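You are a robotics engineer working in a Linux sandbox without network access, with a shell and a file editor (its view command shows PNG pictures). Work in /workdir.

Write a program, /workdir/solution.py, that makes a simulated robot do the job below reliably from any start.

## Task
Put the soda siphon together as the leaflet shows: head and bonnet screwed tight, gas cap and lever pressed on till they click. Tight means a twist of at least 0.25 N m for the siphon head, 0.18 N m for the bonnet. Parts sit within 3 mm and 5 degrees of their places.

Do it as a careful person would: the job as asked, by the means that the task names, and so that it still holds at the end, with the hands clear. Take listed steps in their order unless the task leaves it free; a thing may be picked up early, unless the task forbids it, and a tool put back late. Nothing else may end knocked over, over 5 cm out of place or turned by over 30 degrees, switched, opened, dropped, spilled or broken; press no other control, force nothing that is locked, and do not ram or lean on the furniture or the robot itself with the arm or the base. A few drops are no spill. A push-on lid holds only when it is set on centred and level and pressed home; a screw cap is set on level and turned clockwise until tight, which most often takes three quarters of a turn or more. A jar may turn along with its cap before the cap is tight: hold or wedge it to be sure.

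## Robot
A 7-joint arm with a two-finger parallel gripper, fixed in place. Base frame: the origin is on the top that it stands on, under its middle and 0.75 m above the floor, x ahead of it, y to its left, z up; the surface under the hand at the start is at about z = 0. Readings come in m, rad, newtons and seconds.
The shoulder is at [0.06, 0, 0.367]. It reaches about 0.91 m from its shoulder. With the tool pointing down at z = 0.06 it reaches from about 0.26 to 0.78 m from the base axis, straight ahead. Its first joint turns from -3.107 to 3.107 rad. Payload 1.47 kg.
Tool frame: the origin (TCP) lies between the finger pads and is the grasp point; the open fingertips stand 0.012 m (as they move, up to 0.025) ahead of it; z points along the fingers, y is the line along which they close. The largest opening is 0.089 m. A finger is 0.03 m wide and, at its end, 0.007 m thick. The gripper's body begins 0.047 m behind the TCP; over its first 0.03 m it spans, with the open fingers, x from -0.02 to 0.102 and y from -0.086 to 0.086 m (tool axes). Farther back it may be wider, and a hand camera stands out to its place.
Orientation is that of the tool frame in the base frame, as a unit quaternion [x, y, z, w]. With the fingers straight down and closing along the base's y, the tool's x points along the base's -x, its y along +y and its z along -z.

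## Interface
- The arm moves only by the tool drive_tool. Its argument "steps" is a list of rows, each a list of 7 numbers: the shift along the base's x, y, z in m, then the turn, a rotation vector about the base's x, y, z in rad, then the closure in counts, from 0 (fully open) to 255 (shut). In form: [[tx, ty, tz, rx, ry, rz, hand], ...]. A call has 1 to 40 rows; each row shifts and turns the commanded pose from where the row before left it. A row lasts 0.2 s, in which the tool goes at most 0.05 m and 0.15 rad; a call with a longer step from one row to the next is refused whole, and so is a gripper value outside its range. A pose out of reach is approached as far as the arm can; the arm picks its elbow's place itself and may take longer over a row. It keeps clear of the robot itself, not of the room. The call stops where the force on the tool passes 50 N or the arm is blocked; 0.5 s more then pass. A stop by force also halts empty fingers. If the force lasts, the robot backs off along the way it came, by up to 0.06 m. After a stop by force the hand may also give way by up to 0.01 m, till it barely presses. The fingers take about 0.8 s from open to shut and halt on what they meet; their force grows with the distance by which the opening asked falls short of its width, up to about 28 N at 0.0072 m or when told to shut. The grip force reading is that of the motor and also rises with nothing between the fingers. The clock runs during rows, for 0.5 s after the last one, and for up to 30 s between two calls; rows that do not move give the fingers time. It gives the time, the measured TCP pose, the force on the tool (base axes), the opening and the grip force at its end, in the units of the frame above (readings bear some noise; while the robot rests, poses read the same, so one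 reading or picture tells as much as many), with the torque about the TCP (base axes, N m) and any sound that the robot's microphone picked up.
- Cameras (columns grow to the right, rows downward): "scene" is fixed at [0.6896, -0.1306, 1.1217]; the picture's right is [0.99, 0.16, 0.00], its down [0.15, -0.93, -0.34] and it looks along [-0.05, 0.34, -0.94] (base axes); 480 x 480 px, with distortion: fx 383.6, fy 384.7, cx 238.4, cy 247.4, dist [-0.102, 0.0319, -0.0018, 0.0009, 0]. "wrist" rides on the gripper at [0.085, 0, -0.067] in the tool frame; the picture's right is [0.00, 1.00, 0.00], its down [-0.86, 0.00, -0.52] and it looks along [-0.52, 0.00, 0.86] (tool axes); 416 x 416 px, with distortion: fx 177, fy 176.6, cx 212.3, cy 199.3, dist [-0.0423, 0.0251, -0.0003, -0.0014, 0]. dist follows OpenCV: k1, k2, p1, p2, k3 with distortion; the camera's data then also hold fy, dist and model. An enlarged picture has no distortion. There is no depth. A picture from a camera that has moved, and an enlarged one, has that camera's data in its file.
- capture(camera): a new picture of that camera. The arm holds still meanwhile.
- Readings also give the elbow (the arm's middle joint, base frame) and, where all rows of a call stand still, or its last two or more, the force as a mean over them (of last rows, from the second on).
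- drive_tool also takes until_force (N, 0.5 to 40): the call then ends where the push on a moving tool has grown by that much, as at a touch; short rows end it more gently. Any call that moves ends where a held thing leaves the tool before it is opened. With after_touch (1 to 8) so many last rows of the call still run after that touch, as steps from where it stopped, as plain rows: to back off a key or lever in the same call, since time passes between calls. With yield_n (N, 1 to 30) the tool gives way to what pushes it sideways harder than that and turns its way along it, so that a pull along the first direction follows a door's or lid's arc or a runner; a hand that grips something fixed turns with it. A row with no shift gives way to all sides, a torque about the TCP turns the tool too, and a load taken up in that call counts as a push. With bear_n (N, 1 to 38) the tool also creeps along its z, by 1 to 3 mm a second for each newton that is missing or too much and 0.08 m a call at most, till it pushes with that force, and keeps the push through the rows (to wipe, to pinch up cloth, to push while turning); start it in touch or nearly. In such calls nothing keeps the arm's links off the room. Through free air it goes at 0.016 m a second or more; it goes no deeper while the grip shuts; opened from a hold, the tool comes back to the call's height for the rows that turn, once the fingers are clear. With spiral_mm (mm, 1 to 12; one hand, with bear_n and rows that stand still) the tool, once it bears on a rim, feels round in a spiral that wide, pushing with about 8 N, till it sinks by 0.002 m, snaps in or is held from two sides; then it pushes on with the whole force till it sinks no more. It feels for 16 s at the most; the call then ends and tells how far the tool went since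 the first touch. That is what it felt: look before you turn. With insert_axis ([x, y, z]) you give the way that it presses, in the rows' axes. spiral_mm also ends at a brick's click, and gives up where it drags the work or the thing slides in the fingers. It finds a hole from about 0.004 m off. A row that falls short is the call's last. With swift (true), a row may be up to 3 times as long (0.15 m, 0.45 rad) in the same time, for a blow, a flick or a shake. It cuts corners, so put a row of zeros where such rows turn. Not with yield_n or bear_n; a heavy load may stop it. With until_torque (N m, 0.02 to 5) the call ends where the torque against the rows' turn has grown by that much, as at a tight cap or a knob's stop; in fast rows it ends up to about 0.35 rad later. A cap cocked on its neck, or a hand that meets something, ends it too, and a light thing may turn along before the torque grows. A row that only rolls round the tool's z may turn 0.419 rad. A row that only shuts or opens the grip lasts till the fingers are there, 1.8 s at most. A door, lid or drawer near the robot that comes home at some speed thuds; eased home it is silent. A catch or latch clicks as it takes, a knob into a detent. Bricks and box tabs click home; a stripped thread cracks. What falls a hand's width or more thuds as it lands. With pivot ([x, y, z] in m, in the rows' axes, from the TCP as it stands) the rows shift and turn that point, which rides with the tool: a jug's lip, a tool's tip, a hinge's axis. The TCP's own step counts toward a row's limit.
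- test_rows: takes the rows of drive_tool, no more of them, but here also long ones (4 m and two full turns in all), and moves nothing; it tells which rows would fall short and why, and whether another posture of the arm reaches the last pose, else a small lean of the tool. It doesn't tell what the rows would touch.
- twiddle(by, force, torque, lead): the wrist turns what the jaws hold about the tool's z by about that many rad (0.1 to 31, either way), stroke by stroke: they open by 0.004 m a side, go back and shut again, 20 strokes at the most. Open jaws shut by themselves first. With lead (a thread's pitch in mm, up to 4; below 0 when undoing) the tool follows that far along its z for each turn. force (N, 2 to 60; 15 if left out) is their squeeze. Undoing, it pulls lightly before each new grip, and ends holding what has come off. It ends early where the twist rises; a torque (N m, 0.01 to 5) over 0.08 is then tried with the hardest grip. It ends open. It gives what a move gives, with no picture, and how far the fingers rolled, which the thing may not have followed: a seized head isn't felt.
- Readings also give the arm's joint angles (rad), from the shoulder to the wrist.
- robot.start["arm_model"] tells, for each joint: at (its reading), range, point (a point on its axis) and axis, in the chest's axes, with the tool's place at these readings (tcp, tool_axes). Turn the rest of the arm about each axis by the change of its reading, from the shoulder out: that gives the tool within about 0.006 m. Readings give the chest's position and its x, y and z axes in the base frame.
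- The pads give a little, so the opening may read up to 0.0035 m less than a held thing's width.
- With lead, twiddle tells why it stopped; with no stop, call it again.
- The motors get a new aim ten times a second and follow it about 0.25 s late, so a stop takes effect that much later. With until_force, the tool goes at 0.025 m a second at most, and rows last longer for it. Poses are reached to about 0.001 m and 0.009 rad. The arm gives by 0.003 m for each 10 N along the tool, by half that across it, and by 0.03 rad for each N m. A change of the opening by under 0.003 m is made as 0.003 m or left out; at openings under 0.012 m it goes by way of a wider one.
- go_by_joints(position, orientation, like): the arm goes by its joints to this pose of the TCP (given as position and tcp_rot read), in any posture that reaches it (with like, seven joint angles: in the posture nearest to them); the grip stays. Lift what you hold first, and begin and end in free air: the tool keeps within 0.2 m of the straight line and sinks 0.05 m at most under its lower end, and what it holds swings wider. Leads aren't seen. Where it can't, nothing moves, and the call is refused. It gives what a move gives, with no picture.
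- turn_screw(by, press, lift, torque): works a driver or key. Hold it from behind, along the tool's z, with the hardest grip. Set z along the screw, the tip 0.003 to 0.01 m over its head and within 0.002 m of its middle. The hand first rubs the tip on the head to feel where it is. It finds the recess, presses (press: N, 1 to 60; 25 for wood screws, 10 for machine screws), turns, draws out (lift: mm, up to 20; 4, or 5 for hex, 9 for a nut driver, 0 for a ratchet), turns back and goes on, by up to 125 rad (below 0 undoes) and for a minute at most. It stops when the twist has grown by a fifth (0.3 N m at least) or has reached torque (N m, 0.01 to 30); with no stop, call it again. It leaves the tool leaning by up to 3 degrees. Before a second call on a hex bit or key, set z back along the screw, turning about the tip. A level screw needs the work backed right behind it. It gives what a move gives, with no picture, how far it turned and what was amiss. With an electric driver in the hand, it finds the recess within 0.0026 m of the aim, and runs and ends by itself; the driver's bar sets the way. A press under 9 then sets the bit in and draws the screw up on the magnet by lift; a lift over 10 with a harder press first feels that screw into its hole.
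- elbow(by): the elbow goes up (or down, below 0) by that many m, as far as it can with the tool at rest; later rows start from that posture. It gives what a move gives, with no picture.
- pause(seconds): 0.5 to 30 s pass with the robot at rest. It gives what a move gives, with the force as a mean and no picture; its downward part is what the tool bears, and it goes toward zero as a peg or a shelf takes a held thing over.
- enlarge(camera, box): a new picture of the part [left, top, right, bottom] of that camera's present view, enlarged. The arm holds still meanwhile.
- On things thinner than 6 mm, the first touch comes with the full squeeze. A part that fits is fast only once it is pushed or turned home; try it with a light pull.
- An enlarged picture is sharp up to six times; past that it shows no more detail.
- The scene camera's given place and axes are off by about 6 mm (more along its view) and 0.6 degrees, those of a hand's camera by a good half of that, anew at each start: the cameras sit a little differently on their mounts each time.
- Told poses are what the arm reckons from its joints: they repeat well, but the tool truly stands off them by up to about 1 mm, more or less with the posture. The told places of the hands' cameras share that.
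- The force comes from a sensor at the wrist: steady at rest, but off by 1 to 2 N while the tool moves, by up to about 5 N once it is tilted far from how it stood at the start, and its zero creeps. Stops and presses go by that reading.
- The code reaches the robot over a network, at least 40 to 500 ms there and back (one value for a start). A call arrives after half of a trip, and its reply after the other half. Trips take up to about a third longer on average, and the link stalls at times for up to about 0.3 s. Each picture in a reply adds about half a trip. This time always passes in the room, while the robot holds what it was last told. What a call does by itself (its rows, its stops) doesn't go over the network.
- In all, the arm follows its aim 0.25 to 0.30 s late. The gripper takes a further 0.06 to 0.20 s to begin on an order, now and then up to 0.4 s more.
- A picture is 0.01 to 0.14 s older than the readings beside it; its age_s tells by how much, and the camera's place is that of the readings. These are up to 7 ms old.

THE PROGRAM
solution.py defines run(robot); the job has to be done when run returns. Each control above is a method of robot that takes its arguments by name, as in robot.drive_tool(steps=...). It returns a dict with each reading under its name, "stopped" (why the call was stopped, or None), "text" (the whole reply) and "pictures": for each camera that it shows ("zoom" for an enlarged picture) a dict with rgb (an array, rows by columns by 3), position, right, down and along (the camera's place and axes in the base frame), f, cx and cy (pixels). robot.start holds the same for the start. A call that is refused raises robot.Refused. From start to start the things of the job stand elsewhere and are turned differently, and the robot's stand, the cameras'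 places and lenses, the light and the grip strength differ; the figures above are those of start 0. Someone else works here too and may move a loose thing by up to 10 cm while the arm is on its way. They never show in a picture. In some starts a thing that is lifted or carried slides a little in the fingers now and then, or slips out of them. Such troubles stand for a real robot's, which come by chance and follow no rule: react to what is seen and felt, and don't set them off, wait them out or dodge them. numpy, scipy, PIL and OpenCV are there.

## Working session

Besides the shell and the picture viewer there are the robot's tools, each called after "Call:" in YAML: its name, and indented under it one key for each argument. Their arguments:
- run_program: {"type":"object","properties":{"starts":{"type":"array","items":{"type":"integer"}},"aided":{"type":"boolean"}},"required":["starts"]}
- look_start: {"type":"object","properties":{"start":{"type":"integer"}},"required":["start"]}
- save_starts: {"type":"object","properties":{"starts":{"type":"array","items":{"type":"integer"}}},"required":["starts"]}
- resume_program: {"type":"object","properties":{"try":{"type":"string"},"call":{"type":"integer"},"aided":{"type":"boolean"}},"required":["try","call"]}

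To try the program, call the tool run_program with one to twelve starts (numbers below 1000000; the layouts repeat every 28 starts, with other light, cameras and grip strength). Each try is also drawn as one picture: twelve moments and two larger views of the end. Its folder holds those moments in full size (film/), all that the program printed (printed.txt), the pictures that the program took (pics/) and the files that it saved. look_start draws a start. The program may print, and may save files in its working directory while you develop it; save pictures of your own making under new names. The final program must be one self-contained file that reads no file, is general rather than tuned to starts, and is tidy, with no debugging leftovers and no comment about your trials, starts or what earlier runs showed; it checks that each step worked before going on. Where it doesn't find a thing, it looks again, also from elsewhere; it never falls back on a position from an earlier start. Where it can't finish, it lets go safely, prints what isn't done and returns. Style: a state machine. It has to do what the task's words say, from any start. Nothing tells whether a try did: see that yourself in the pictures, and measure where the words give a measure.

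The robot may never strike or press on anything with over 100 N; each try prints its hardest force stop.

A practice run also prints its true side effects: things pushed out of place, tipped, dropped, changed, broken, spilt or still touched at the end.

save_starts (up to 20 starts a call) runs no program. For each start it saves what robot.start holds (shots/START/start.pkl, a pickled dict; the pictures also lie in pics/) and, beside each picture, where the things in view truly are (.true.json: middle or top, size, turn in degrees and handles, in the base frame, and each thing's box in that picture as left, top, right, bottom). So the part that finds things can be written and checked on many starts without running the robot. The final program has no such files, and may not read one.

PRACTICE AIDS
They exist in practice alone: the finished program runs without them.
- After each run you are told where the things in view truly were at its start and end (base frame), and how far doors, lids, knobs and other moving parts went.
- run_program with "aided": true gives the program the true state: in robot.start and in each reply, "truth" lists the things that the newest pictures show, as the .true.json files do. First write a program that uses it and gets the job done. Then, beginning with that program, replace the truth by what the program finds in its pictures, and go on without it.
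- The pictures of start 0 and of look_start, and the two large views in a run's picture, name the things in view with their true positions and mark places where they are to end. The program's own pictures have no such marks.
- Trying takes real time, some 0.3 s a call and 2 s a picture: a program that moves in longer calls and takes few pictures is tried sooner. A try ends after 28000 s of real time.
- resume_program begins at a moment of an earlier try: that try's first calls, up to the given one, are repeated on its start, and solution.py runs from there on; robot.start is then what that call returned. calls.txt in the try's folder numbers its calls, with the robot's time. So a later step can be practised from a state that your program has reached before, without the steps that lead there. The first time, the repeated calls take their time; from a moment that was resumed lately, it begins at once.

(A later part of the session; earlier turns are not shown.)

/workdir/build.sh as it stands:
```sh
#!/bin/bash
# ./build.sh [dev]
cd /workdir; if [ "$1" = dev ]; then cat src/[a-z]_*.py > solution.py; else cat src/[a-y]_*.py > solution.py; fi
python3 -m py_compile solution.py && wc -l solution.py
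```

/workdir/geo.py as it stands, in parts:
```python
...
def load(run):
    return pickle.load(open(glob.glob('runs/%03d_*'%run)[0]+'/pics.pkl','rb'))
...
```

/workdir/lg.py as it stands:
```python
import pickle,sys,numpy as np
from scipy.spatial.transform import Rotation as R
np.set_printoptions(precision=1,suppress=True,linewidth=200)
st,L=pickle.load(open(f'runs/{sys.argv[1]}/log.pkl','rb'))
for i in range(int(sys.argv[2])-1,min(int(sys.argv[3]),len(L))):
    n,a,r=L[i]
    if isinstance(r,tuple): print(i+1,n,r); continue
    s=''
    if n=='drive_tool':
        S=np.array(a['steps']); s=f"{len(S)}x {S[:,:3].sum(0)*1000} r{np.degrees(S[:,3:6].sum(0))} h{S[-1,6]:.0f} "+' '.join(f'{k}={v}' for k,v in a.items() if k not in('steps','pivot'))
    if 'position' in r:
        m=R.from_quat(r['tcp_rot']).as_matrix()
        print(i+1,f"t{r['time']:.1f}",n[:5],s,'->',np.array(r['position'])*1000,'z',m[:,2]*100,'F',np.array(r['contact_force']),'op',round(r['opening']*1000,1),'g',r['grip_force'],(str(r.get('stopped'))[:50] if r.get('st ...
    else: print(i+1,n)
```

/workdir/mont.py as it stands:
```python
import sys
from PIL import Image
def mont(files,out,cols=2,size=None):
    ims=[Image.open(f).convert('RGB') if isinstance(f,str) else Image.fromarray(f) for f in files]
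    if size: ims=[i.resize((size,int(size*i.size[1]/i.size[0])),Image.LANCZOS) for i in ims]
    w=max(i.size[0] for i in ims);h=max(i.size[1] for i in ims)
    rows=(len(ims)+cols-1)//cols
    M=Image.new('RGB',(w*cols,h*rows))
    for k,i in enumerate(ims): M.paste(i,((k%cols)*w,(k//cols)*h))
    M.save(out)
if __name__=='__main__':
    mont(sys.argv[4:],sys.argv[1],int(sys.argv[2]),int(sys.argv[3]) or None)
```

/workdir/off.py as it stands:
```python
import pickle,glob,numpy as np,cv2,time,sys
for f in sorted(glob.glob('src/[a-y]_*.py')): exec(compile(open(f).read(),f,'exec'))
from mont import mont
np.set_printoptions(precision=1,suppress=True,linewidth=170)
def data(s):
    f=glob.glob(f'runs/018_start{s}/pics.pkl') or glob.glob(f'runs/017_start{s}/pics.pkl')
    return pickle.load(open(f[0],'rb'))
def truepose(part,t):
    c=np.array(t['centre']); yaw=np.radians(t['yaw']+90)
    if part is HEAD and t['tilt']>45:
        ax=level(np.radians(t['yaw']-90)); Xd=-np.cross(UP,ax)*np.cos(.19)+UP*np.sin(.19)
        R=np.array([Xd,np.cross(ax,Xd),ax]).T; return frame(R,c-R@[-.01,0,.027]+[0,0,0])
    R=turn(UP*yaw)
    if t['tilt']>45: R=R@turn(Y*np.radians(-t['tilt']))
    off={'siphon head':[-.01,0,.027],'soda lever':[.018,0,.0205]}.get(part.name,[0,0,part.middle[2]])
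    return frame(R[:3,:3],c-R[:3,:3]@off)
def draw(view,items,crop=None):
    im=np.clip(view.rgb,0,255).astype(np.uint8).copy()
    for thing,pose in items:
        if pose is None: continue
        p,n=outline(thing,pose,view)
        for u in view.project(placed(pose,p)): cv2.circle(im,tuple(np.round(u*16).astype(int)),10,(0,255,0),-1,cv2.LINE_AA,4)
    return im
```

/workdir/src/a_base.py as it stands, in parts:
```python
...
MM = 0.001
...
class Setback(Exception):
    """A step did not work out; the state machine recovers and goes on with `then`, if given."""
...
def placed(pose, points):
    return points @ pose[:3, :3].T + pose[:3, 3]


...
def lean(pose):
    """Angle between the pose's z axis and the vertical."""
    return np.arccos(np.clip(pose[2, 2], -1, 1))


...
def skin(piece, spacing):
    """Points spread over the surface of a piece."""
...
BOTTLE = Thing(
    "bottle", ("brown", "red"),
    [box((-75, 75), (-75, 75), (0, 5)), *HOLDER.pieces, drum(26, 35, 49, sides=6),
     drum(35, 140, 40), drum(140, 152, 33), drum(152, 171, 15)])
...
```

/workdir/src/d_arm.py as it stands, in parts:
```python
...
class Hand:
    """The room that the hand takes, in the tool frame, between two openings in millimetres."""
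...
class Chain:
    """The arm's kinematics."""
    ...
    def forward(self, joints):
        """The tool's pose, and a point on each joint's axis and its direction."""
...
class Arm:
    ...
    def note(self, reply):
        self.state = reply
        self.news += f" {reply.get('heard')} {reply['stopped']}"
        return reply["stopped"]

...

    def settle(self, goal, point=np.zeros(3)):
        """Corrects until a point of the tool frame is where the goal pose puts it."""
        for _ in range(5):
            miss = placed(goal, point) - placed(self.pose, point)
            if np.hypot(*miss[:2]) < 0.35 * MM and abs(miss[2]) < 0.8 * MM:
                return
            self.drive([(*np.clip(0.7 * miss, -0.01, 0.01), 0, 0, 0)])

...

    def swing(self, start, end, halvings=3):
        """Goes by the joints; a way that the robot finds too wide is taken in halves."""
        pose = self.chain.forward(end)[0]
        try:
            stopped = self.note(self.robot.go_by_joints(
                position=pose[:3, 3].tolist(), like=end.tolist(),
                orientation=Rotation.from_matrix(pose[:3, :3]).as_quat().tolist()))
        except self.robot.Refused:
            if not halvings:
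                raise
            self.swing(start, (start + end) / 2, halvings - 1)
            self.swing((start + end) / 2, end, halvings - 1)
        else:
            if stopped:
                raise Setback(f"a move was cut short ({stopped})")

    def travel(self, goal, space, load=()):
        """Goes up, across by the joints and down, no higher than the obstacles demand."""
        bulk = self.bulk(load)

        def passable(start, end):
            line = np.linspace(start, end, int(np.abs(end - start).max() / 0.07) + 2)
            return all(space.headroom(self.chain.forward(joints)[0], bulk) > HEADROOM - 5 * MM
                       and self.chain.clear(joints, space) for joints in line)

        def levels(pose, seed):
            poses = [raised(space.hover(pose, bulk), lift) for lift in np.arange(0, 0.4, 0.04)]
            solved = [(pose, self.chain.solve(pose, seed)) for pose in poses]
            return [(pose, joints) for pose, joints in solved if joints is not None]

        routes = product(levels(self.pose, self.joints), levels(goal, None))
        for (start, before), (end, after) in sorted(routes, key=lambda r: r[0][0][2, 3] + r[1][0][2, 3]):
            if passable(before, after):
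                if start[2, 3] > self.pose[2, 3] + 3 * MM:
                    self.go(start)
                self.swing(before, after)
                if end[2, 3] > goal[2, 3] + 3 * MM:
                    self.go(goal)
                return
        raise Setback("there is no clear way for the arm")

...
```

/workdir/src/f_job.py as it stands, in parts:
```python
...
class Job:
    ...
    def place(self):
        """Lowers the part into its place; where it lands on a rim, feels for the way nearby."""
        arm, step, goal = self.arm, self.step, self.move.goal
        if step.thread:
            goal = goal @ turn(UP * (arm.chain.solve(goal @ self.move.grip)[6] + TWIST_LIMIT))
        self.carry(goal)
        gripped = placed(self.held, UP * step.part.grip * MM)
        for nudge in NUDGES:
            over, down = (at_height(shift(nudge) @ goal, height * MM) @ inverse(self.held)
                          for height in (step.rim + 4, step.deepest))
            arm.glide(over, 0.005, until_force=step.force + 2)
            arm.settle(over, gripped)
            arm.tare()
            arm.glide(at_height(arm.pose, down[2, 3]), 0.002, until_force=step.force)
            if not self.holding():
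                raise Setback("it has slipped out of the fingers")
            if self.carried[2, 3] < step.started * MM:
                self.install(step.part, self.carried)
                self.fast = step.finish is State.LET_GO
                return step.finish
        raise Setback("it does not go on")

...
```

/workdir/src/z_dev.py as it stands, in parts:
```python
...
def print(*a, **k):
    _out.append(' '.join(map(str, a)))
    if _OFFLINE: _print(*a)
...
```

```bash
cd /workdir && python3 - <<'E'
import pickle,numpy as np
st,L=pickle.load(open('runs/022_start18/log.pkl','rb'))
for i,(n,a,r) in enumerate(L[:220]):
    if not isinstance(r,tuple) and n=='enlarge' and i>30:
        print(i+1,[(t['name'][-6:],t['centre'],t['tilt']) for t in r['truth'] if t['name'] in('siphon bottle','valve spring')])
E
python3 lg.py 022_start18 40 67 q | cut -c1-250; python3 mont.py v/a.png 2 480 runs/022_start18/film/03_98s.png runs/022_start18/film/04_126s.png runs/022_start18/pics/053_zoom.png runs/022_start18/pics/075_zoom.png
```

```text
32 [('spring', [0.427, 0.031, 0.016], 0), ('bottle', [0.456, -0.039, 0.088], 0)]
34 [('spring', [0.427, 0.031, 0.016], 0), ('bottle', [0.456, -0.039, 0.088], 0)]
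36 [('spring', [0.427, 0.031, 0.016], 0), ('bottle', [0.456, -0.039, 0.088], 0)]
38 [('spring', [0.427, 0.031, 0.016], 0), ('bottle', [0.456, -0.039, 0.088], 0)]
40 [('spring', [0.427, 0.031, 0.016], 0), ('bottle', [0.456, -0.039, 0.088], 0)]
43 [('spring', [0.427, 0.031, 0.016], 0), ('bottle', [0.456, -0.039, 0.088], 0)]
61 [('spring', [0.394, -0.281, 0.038], 0), ('bottle', [0.459, -0.049, 0.094], 8)]
70 [('spring', [0.394, -0.281, 0.011], 0), ('bottle', [0.459, -0.049, 0.094], 8)]
72 [('spring', [0.394, -0.281, 0.011], 0), ('bottle', [0.459, -0.049, 0.094], 8)]
74 [('spring', [0.394, -0.281, 0.011], 0), ('bottle', [0.459, -0.049, 0.094], 8)]
88 [('spring', [0.394, -0.281, 0.011], 0), ('bottle', [0.459, -0.049, 0.094], 8)]
211 [('spring', [0.394, -0.281, 0.011], 0), ('bottle', [0.456, -0.04, 0.088], 0)]
217 [('spring', [0.394, -0.281, 0.011], 0), ('bottle', [0.456, -0.04, 0.088], 0)]
219 [('spring', [0.394, -0.281, 0.011], 0), ('bottle', [0.456, -0.04, 0.088], 0)]
40 enlarge
41 t84.8 go_by  -> [417.5  39.3 212.9] z [ 51.2 -48.7 -70.8] F [ 0.  -0.2  0. ] op 88.9 g 0.0   q [0.39, -0.24, 0.02, 2.79, -1.32, 0.73, -0.87]
42 t85.7 drive 1x [ -0.1   0.4 -39.5] r[-0.1 -0.   0.1] h0  -> [417.8  40.  174.1] z [ 51.2 -48.7 -70.8] F [-0.2  0.1 -0.1] op 88.9 g 0.0   q [0.37, -0.08, 0.03, 2.77, -1.48, 0.71, -0.67]
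43 enlarge
44 t87.8 drive 1x [0. 0. 0.] r[0. 0. 0.] h190  -> [417.5  40.4 174.1] z [ 51.1 -49.  -70.6] F [ 0.  -0.1 -0.1] op 22.7 g 0.0   q [0.37, -0.08, 0.03, 2.77, -1.47, 0.71, -0.68]
45 t88.8 drive 1x [-0.  -0.5 -0. ] r[0. 0. 0.] h190  -> [417.3  39.3 174.1] z [ 51.1 -49.  -70.6] F [-0.2 -0.1 -0.2] op 22.7 g 0.1   q [0.37, -0.08, 0.03, 2.77, -1.48, 0.71, -0.68]
46 t89.7 drive 1x [ 0.1  0.3 -0. ] r[0. 0. 0.] h190  -> [417.4  40.5 174.2] z [ 51.1 -49.  -70.6] F [-0.1  0.  -0.1] op 22.7 g 0.0   q [0.37, -0.08, 0.03, 2.77, -1.47, 0.71, -0.68]
47 t90.7 drive 1x [ 0.  -0.5 -0.1] r[0. 0. 0.] h190  -> [417.4  39.3 173.9] z [ 51.1 -49.  -70.6] F [-0.2 -0.5  0.1] op 22.7 g 0.0   q [0.37, -0.08, 0.03, 2.77, -1.48, 0.71, -0.68]
48 t91.6 drive 1x [0.  0.3 0.1] r[0. 0. 0.] h190  -> [417.4  39.4 173.9] z [ 51.1 -49.  -70.6] F [-0.3 -0.5 -0.1] op 22.7 g 0.0   q [0.37, -0.08, 0.03, 2.77, -1.48, 0.71, -0.68]
49 t97.6 drive 26x [   0.     0.3 -129. ] r[ 0.1 -0.1  0.1] h190 until_force=5 -> [417.9  40.1  43.6] z [ 51.1 -49.  -70.6] F [ 0.   0.  -0.2] op 22.7 g 0.1   q [0.38, 0.47, 0.04, 2.58, -1.87, 0.77, -0.14]
50 t98.5 drive 1x [-0.3 -0.3  0.9] r[0. 0. 0.] h190  -> [417.3  38.8  44.8] z [ 51.1 -49.  -70.6] F [ 0.1 -0.2  0.1] op 22.7 g 0.1   q [0.38, 0.46, 0.04, 2.59, -1.87, 0.77, -0.14]
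51 t99.5 drive 1x [0.1 0.7 0.1] r[0. 0. 0.] h190  -> [416.9  40.5  45. ] z [ 51.1 -49.  -70.6] F [-0.2 -0.2  0.1] op 22.7 g 0.0   q [0.38, 0.46, 0.04, 2.59, -1.87, 0.77, -0.14]
52 t100.4 drive 1x [ 0.4 -0.5 -0.1] r[0. 0. 0.] h190  -> [418.   40.   44.9] z [ 51.1 -49.  -70.6] F [-0.2  0.   0. ] op 22.7 g 0.1   q [0.38, 0.46, 0.04, 2.58, -1.87, 0.77, -0.14]
53 t101.4 drive 1x [-0.4 -0.2  0. ] r[0. 0. 0.] h190  -> [417.6  38.8  44.7] z [ 51.1 -49.  -70.6] F [-0.1  0.2  0.1] op 22.7 g 0.1   q [0.38, 0.46, 0.04, 2.58, -1.87, 0.77, -0.14]
54 t102.3 drive 1x [-0.1  0.7  0.2] r[0. 0. 0.] h190  -> [416.8  40.4  44.7] z [ 51.1 -49.  -70.6] F [-0.1  0.1  0.1] op 22.7 g 0.0   q [0.38, 0.46, 0.04, 2.59, -1.87, 0.77, -0.14]
55 t103.5 drive 2x [0. 0. 0.] r[0. 0. 0.] h190  -> [416.9  40.3  44.7] z [ 51.1 -49.  -70.6] F [-0.1  0.   0.2] op 22.7 g 0.1   q [0.38, 0.46, 0.04, 2.59, -1.87, 0.77, -0.14]
56 t104.8 drive 1x [0. 0. 0.] r[0. 0. 0.] h229  -> [416.9  40.3  44.7] z [ 51.1 -49.  -70.6] F [-0.3  0.1  0. ] op 11.5 g 16.7   q [0.38, 0.46, 0.04, 2.58, -1.87, 0.77, -0.14]
57 t106.2 drive 3x [ 0.  0. 48.] r[0. 0. 0.] h229  -> [416.7  40.   92.9] z [ 51.  -49.1 -70.6] F [ 0.  -0.1 -0.2] op 11.5 g 16.7   q [0.37, 0.26, 0.04, 2.67, -1.75, 0.74, -0.31]
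58 t108.0 drive 5x [  0.   0. 160.] r[0. 0. 0.] h229  -> [416.4  39.8 252.9] z [ 50.9 -49.  -70.8] F [-0.5  0.2 -0.5] op 11.5 g 17.3   q [0.39, -0.38, 0.04, 2.8, -1.16, 0.78, -1.06]
59 t112.1 go_by  -> [ 381.1 -283.6  106.6] z [ 68.3  17.9 -70.8] F [-0.3 -0.2 -0.1] op 11.5 g 17.3   q [-0.96, 0.35, -0.02, 2.45, 1.54, 0.74, 0.49]
60 t113.0 drive 1x [ -0.4  -0.5 -39.9] r[ 0.2 -0.  -0.1] h229  -> [ 380.6 -285.    67.3] z [ 68.4  18.3 -70.6] F [ 0.3 -0.1  0. ] op 11.5 g 17.3   q [-0.96, 0.49, -0.02, 2.39, 1.62, 0.75, 0.38]
61 enlarge
62 t115.2 drive 5x [  0.1   0.6 -21.8] r[-0.2 -0.  -0.1] h229 until_force=4 -> [ 380.6 -284.4   44.6] z [ 68.4  18.  -70.6] F [ 0.1  0.  -0.2] op 11.5 g 17.3   q [-0.96, 0.56, -0.02, 2.36, 1.67, 0.75, 0.32]
63 t116.1 drive 1x [ 0.  -0.   0.6] r[0. 0. 0.] h229  -> [ 380.6 -284.4   44.9] z [ 68.4  18.  -70.6] F [-0.2 -0.1 -0.2] op 11.5 g 17.4   q [-0.96, 0.56, -0.02, 2.36, 1.67, 0.74, 0.32]
64 t117.9 drive 6x [  0.1  -0.  -11.4] r[-0.1 -0.   0.1] h229 until_force=2.5 -> [ 380.4 -284.6   39.8] z [ 68.4  18.  -70.6] F [0.  0.1 0.4] op 11.5 g 17.2 stopped in row 6: the force on the tool changed by  q [-0.96, 0.58, -0.02, 2.35, 1.68, 0.75, 
65 t119.3 drive 1x [0. 0. 0.] r[0. 0. 0.] h190  -> [ 380.5 -284.6   39.8] z [ 68.4  18.  -70.6] F [ 0.1  0.2 -0.1] op 22.7 g 0.1   q [-0.96, 0.58, -0.02, 2.35, 1.68, 0.75, 0.31]
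66 t120.3 drive 1x [ 0.   0.  36.9] r[0. 0. 0.] h190  -> [ 380.1 -283.7   76.6] z [ 68.3  17.9 -70.8] F [ 0.1  0.  -0.4] op 22.7 g 0.0   q [-0.95, 0.45, -0.03, 2.41, 1.61, 0.74, 0.41]
67 t121.8 drive 1x [0. 0. 0.] r[0. 0. 0.] h0  -> [ 380.3 -284.2   76.4] z [ 68.3  18.  -70.8] F [ 0.   0.  -0.5] op 88.6 g 0.1   q [-0.95, 0.45, -0.03, 2.41, 1.61, 0.74, 0.41]
```

View /workdir/v/a.png

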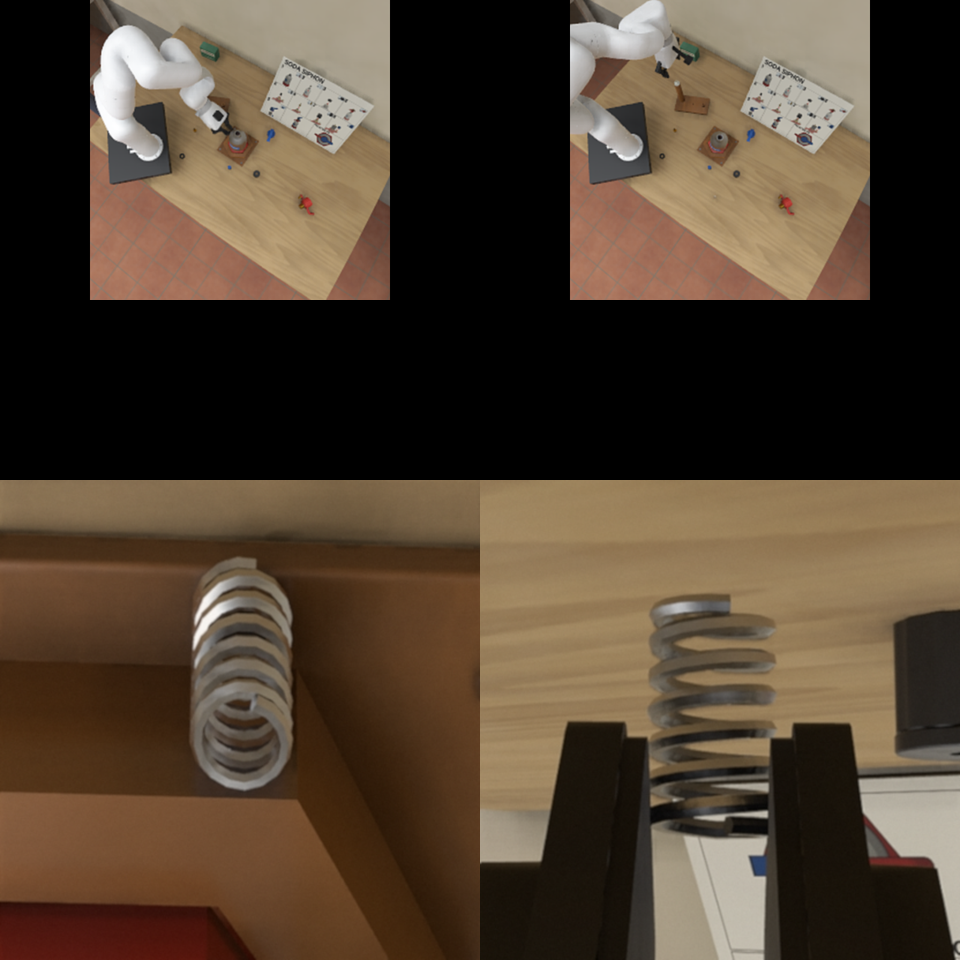

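```bash
cd /workdir && cat > t13.py <<'E'
from off import *
st,L=pickle.load(open('runs/022_start18/log.pkl','rb'))
ch=Chain(st)
print(L[58][1]); print(L[58][2]['text'])
a=np.array(L[57][2]['joint angles']); b=np.array(L[58][2]['joint angles'])
h=Hand(12,12)
bot=np.concatenate([skin(p,.003) for p in BOTTLE.pieces[3:]])+[.456,-.039,0]
from scipy.spatial import cKDTree
T=cKDTree(bot)
for t in np.linspace(0,1,21):
    q=a+(b-a)*t; P,pts,ax=ch.forward(q)
    d,i=T.query(placed(P,h.whole)); k=d.argmin()
    print(round(t,2),np.round(P[:3,3]*1000),np.round(P[:3,2]*100),'d',round(d.min()*1000),np.round(h.whole[k]*1000),np.round(bot[i[k]]*1000), 'wrist',np.round(pts[4]*1000))
for c in (48,49,56,57):
    q=np.array(L[c][2]['joint angles']); P=ch.forward(q)[0]; d,i=T.query(placed(P,Hand(12,23).whole)); k=d.argmin(); print(c+1,d.min(),Hand(12,23).whole[k])
E
python3 t13.py
```

```text
{'position': [0.38068677248630517, -0.2840940625863379, 0.1067049743784747], 'like': [-0.9872991279836972, 0.34899542485433094, 0.0065490401831049825, 2.446976795921829, 1.5353321058659009, 0.7304742957722301, 0.495978764165995], 'orientation': [-0.12054964808015048, 0.9160453385936855, 0.04853271547780846, 0.37943813134275517]}
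time: 112.1
position: [0.3811, -0.2836, 0.1066]
tcp_rot: [-0.122, 0.916, 0.047, 0.379]
contact_force: [-0.3, -0.2, -0.1]
ft_torque: [0.02, -0.04, 0.01]
opening: 0.0115
grip_force: 17.3
joint angles: [-0.956, 0.349, -0.023, 2.447, 1.545, 0.737, 0.49]
elbow: [0.1451, -0.123, 0.624]
chest position: [0.0, -0.0001, 0.3671]
chest axes: [[1.0, 0.0, 0.0], [0.0, 1.0, 0.0], [0.0, 0.0, 1.0]]
0.0 [416.  40. 253.] [ 51. -49. -71.] d 82 [  6. -13.  25.] [448. -27. 171.] wrist [264.  95. 454.]
0.05 [408.  20. 237.] [ 39. -51. -77.] d 65 [-6.  7. 25.] [448. -27. 171.] wrist [276.  83. 450.]
0.1 [399.   3. 223.] [ 26. -50. -82.] d 48 [-4. 14. 25.] [444. -31. 171.] wrist [288.  69. 447.]
0.15 [390. -11. 210.] [ 15. -47. -87.] d 40 [13. 14. 25.] [428. -23. 152.] wrist [299.  54. 443.]
0.2 [381. -22. 198.] [  4. -41. -91.] d 34 [13. 14. 25.] [424. -30. 152.] wrist [309.  38. 438.]
0.25 [373. -31. 187.] [ -5. -33. -94.] d 33 [16. 13. 25.] [417. -34. 140.] wrist [317.  21. 434.]
0.3 [367. -38. 177.] [-12. -24. -96.] d 34 [16. 13. 25.] [416. -39. 140.] wrist [325.   3. 429.]
0.35 [363. -44. 169.] [-17. -14. -98.] d 37 [16. 14. 17.] [417. -44. 140.] wrist [330. -17. 424.]
0.4 [361. -50. 161.] [-19.  -3. -98.] d 35 [101.  22. -66.] [470. -33. 171.] wrist [335. -36. 418.]
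0.45 [362. -56. 155.] [-19.   8. -98.] d 30 [104.  -0. -66.] [470. -45. 171.] wrist [337. -57. 412.]
0.5 [364. -63. 149.] [-17.  18. -97.] d 31 [ 92. -22. -66.] [462. -53. 171.] wrist [338. -78. 406.]
0.55 [369. -72. 145.] [-12.  28. -95.] d 32 [ 16. -14.   0.] [419. -54. 140.] wrist [338. -99. 400.]
0.6 [375. -83. 140.] [ -5.  36. -93.] d 29 [ 14. -57. -37.] [444. -47. 171.] wrist [ 335. -121.  393.]
0.65 [381. -97. 136.] [  3.  42. -91.] d 32 [  8. -19.  14.] [428. -67. 125.] wrist [ 331. -143.  386.]
0.7 [ 388. -115.  133.] [ 13.  46. -88.] d 35 [-16. -14.  25.] [424. -63. 120.] wrist [ 325. -164.  378.]
0.75 [ 394. -136.  129.] [ 23.  47. -85.] d 44 [-16. -14.  25.] [434. -72. 120.] wrist [ 317. -186.  371.]
0.8 [ 398. -160.  126.] [ 34.  46. -82.] d 66 [-16. -14.  25.] [441. -76. 117.] wrist [ 307. -206.  363.]
0.85 [ 399. -188.  122.] [ 44.  42. -79.] d 91 [-16.   9.  25.] [441. -76. 108.] wrist [ 295. -226.  355.]
0.9 [ 397. -218.  117.] [ 54.  36. -76.] d 120 [-16.   9.  25.] [446. -77. 108.] wrist [ 281. -246.  346.]
0.95 [ 392. -250.  112.] [ 62.  28. -73.] d 154 [-16.  14.  20.] [448. -78. 108.] wrist [ 266. -264.  337.]
1.0 [ 381. -284.  107.] [ 68.  18. -71.] d 181 [-14.  57. -37.] [436. -73. 140.] wrist [ 249. -281.  329.]
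49 0.014026104481615082 [-0. -0.  0.]
50 0.01323185915869964 [-0. -0.  0.]
57 0.014450219124847737 [-0. -0.  0.]
58 0.08109974941686646 [ 0. -0.  0.]
```

```bash
cd /workdir && python3 - <<'E'
import pickle
st,L=pickle.load(open('runs/022_start18/log.pkl','rb'))
calls=[(n,a) for n,a,r in L[43:60]]
open('solution.py','w').write(f'''CALLS={calls!r}
def run(robot):
    for i,(n,a) in enumerate(CALLS,44):
        r=getattr(robot,n)(**a)
        if i in (48,49,55,56,57,58,59):
            r=robot.capture(camera='scene')
            print(i,[(t['centre'],t['tilt']) for t in r['truth'] if 'bottle' in t['name']])
''')
E
head -46 runs/022_start18/calls.txt | tail -6 | cut -c1-150
```

```text
41 84.8 s go_by_joints
42 85.7 s drive_tool
43 85.9 s enlarge
44 87.8 s drive_tool
45 88.8 s drive_tool
46 89.7 s drive_tool
```

Call:
resume_program:
  try: "022_start18"
  call: 43
  aided: true

```text
start 18: the program ran to its end; ended at 113 s after 24 calls; force stops 2, the hardest at 50 N; side effects: sif bottle is still touched; sif spring is still touched; picture: runs/023_start18/film.png
truly, at the start (base frame, m): riser tube middle [0.322, 0.235, 0.101], turned -20.0 degrees; neck seal middle [0.181, -0.038, 0.004], turned 121.0 degrees; valve spring middle [0.427, 0.031, 0.016], turned 119.0 degrees; valve pin middle [0.262, 0.074, 0.021], turned 51.0 degrees; siphon head middle [0.7, -0.383, 0.02], turned -71.0 degrees; bonnet middle [0.514, -0.195, 0.014], turned 35.0 degrees; gas cap middle [0.396, -0.139, 0.008], turned -87.0 degrees; soda lever middle [0.617, -0.027, 0.02], turned 146.0 degrees; peg board middle [0.369, 0.202, 0.084], turned -20.0 degrees; siphon bottle middle [0.456, -0.039, 0.088], turned -45.0 degrees; gas cartridge box middle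 [0.406, 0.506, 0.036], turned -39.0 degrees
truly, at the end (base frame, m): neck seal middle [0.181, -0.038, 0.004], turned 121.0 degrees; valve spring middle [0.362, -0.049, 0.107], turned 2.0 degrees; valve pin middle [0.262, 0.074, 0.021], turned 51.0 degrees; siphon head middle [0.7, -0.383, 0.02], turned -71.0 degrees; bonnet middle [0.514, -0.195, 0.014], turned 35.0 degrees; gas cap middle [0.396, -0.139, 0.008], turned -87.0 degrees; soda lever middle [0.617, -0.027, 0.02], turned 146.0 degrees; siphon bottle middle [0.456, -0.039, 0.088], turned -45.0 degrees; peg board middle [0.369, 0.202, 0.084], turned -20.0 degrees
48 [([0.456, -0.039, 0.088], 0)]
49 [([0.456, -0.039, 0.088], 0)]
55 [([0.456, -0.039, 0.088], 0)]
56 [([0.456, -0.039, 0.088], 0)]
57 [([0.456, -0.039, 0.088], 0)]
58 [([0.456, -0.039, 0.088], 0)]
59 [([0.456, -0.039, 0.088], 0)]
```

View /workdir/runs/023_start18/film.png

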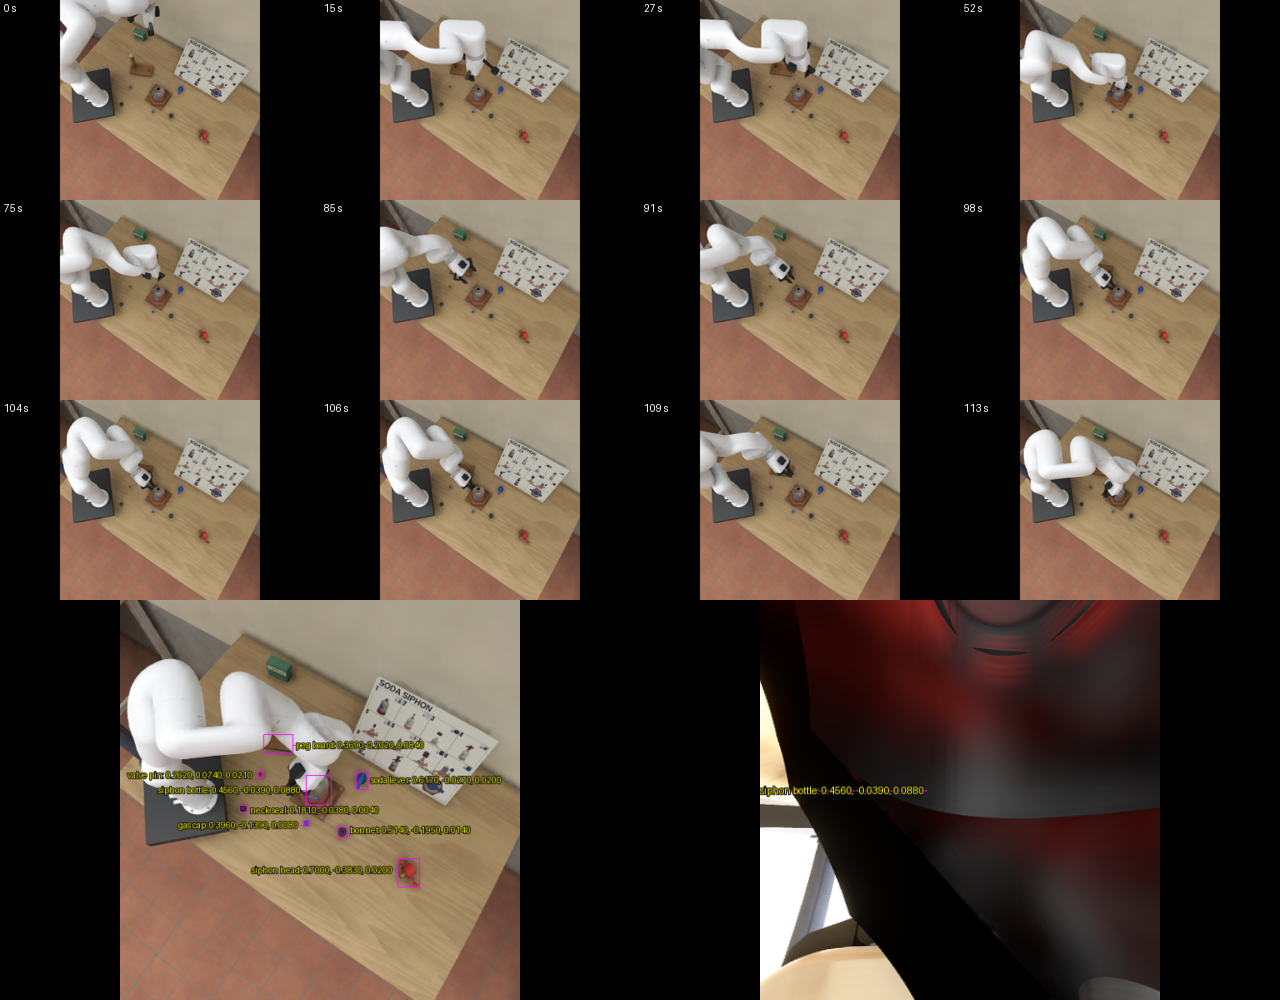

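```bash
cd /workdir && python3 - <<'E'
import pickle
st,L=pickle.load(open('runs/022_start18/log.pkl','rb'))
calls=[(n,a) for n,a,r in L[43:59]]
open('solution.py','w').write(f'''CALLS={calls!r}
def run(robot):
    for i,(n,a) in enumerate(CALLS,44):
        r=getattr(robot,n)(**a)
        if i in (48,49,55,56,57,58):
            robot.capture(camera='scene')
        if i>=58: print(r['text'])
''')
E
```

```text
(no output)
```

Call:
resume_program:
  try: "022_start18"
  call: 43
  aided: true

```text
start 18: the program ran to its end; ended at 112 s after 22 calls; force stops 1, the hardest at 50 N; side effects: sif spring is still touched; picture: runs/024_start18/film.png
truly, at the start (base frame, m): riser tube middle [0.322, 0.235, 0.101], turned -20.0 degrees; neck seal middle [0.181, -0.038, 0.004], turned 121.0 degrees; valve spring middle [0.427, 0.031, 0.016], turned 119.0 degrees; valve pin middle [0.262, 0.074, 0.021], turned 51.0 degrees; siphon head middle [0.7, -0.383, 0.02], turned -71.0 degrees; bonnet middle [0.514, -0.195, 0.014], turned 35.0 degrees; gas cap middle [0.396, -0.139, 0.008], turned -87.0 degrees; soda lever middle [0.617, -0.027, 0.02], turned 146.0 degrees; peg board middle [0.369, 0.202, 0.084], turned -20.0 degrees; siphon bottle middle [0.456, -0.039, 0.088], turned -45.0 degrees; gas cartridge box middle [0.406, 0.506, 0.036], turned -39.0 degrees
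truly, at the end (base frame, m): neck seal middle [0.181, -0.038, 0.004], turned 121.0 degrees; valve spring middle [0.35, -0.051, 0.132], turned 0.0 degrees; valve pin middle [0.262, 0.074, 0.021], turned 51.0 degrees; siphon head middle [0.7, -0.383, 0.02], turned -71.0 degrees; bonnet middle [0.514, -0.195, 0.014], turned 35.0 degrees; gas cap middle [0.396, -0.139, 0.008], turned -87.0 degrees; soda lever middle [0.617, -0.027, 0.02], turned 146.0 degrees; siphon bottle middle [0.456, -0.039, 0.088], turned -46.0 degrees; peg board middle [0.369, 0.202, 0.084], turned -20.0 degrees
time: 109.2
position: [0.4165, 0.0403, 0.253]
tcp_rot: [0.343, 0.858, -0.144, 0.355]
contact_force: [-0.1, 0.0, -0.1]
ft_torque: [-0.01, -0.02, 0.02]
opening: 0.0115
grip_force: 17.9
joint angles: [0.393, -0.382, 0.04, 2.798, -1.161, 0.784, -1.059]
elbow: [0.003, -0.021, 0.6578]
joints allow a turn about the tool's z of: [4.189, -1.92]
chest position: [0.0, -0.0001, 0.3671]
chest axes: [[1.0, 0.0, 0.0], [0.0, 1.0, 0.0], [0.0, 0.0, 1.0]]
time: 111.9
position: [0.3616, -0.0466, 0.1612]
tcp_rot: [0.913, 0.154, -0.372, 0.064]
contact_force: [-0.3, 0.2, -0.3]
ft_torque: [-0.04, 0.01, 0.04]
opening: 0.0115
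grip_force: 17.4
joint angles: [-0.124, 0.349, 0.145, 2.18, -0.267, 1.377, -0.148]
elbow: [0.2092, -0.011, 0.6251]
chest position: [0.0, -0.0002, 0.3671]
chest axes: [[1.0, -0.0001, 0.0], [0.0001, 1.0, 0.0], [0.0, 0.0, 1.0]]
stops so far: 1, the hardest at 50 N
stopped: the force on the tool passed its limit at 50 N (the readings are from after the stop); the commanded pose is now the measured one
```

```bash
cd /workdir && python3 - <<'E'
p='src/d_arm.py'; s=open(p).read()
a=s.index('    def swing('); b=s.index('    def travel(')
s=s[:a]+'''    def swing(self, start, end):
        """Goes by the joints, in stages too short for the robot to choose a way of its own."""
        slant = max(np.sin(lean(self.chain.forward(joints)[0])) for joints in (start, end))
        stages = int(np.abs((end - start) * (1, 1, 1, 1, 1, 1, slant)).max() / 0.6) + 1
        for joints in np.linspace(start, end, stages + 1)[1:]:
            pose = self.chain.forward(joints)[0]
            if self.note(self.robot.go_by_joints(
                    position=pose[:3, 3].tolist(), like=joints.tolist(),
                    orientation=Rotation.from_matrix(pose[:3, :3]).as_quat().tolist())):
                raise Setback(f"a move was cut short ({self.state['stopped']})")

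'''+s[b:]
s=s.replace('''    def settle(self, goal, point=np.zeros(3)):''','''    def settle(self, goal, point=np.zeros(3), within=0.75 * MM):''')
s=s.replace("np.hypot(*miss[:2]) < 0.35 * MM and","np.hypot(*miss[:2]) < within and")
open(p,'w').write(s)
p='src/f_job.py'; s=open(p).read()
s=s.replace("arm.settle(over, gripped)","arm.settle(over, gripped, 0.4 * MM)")
open(p,'w').write(s)
E
./build.sh dev
```

```text
1693 solution.py
```

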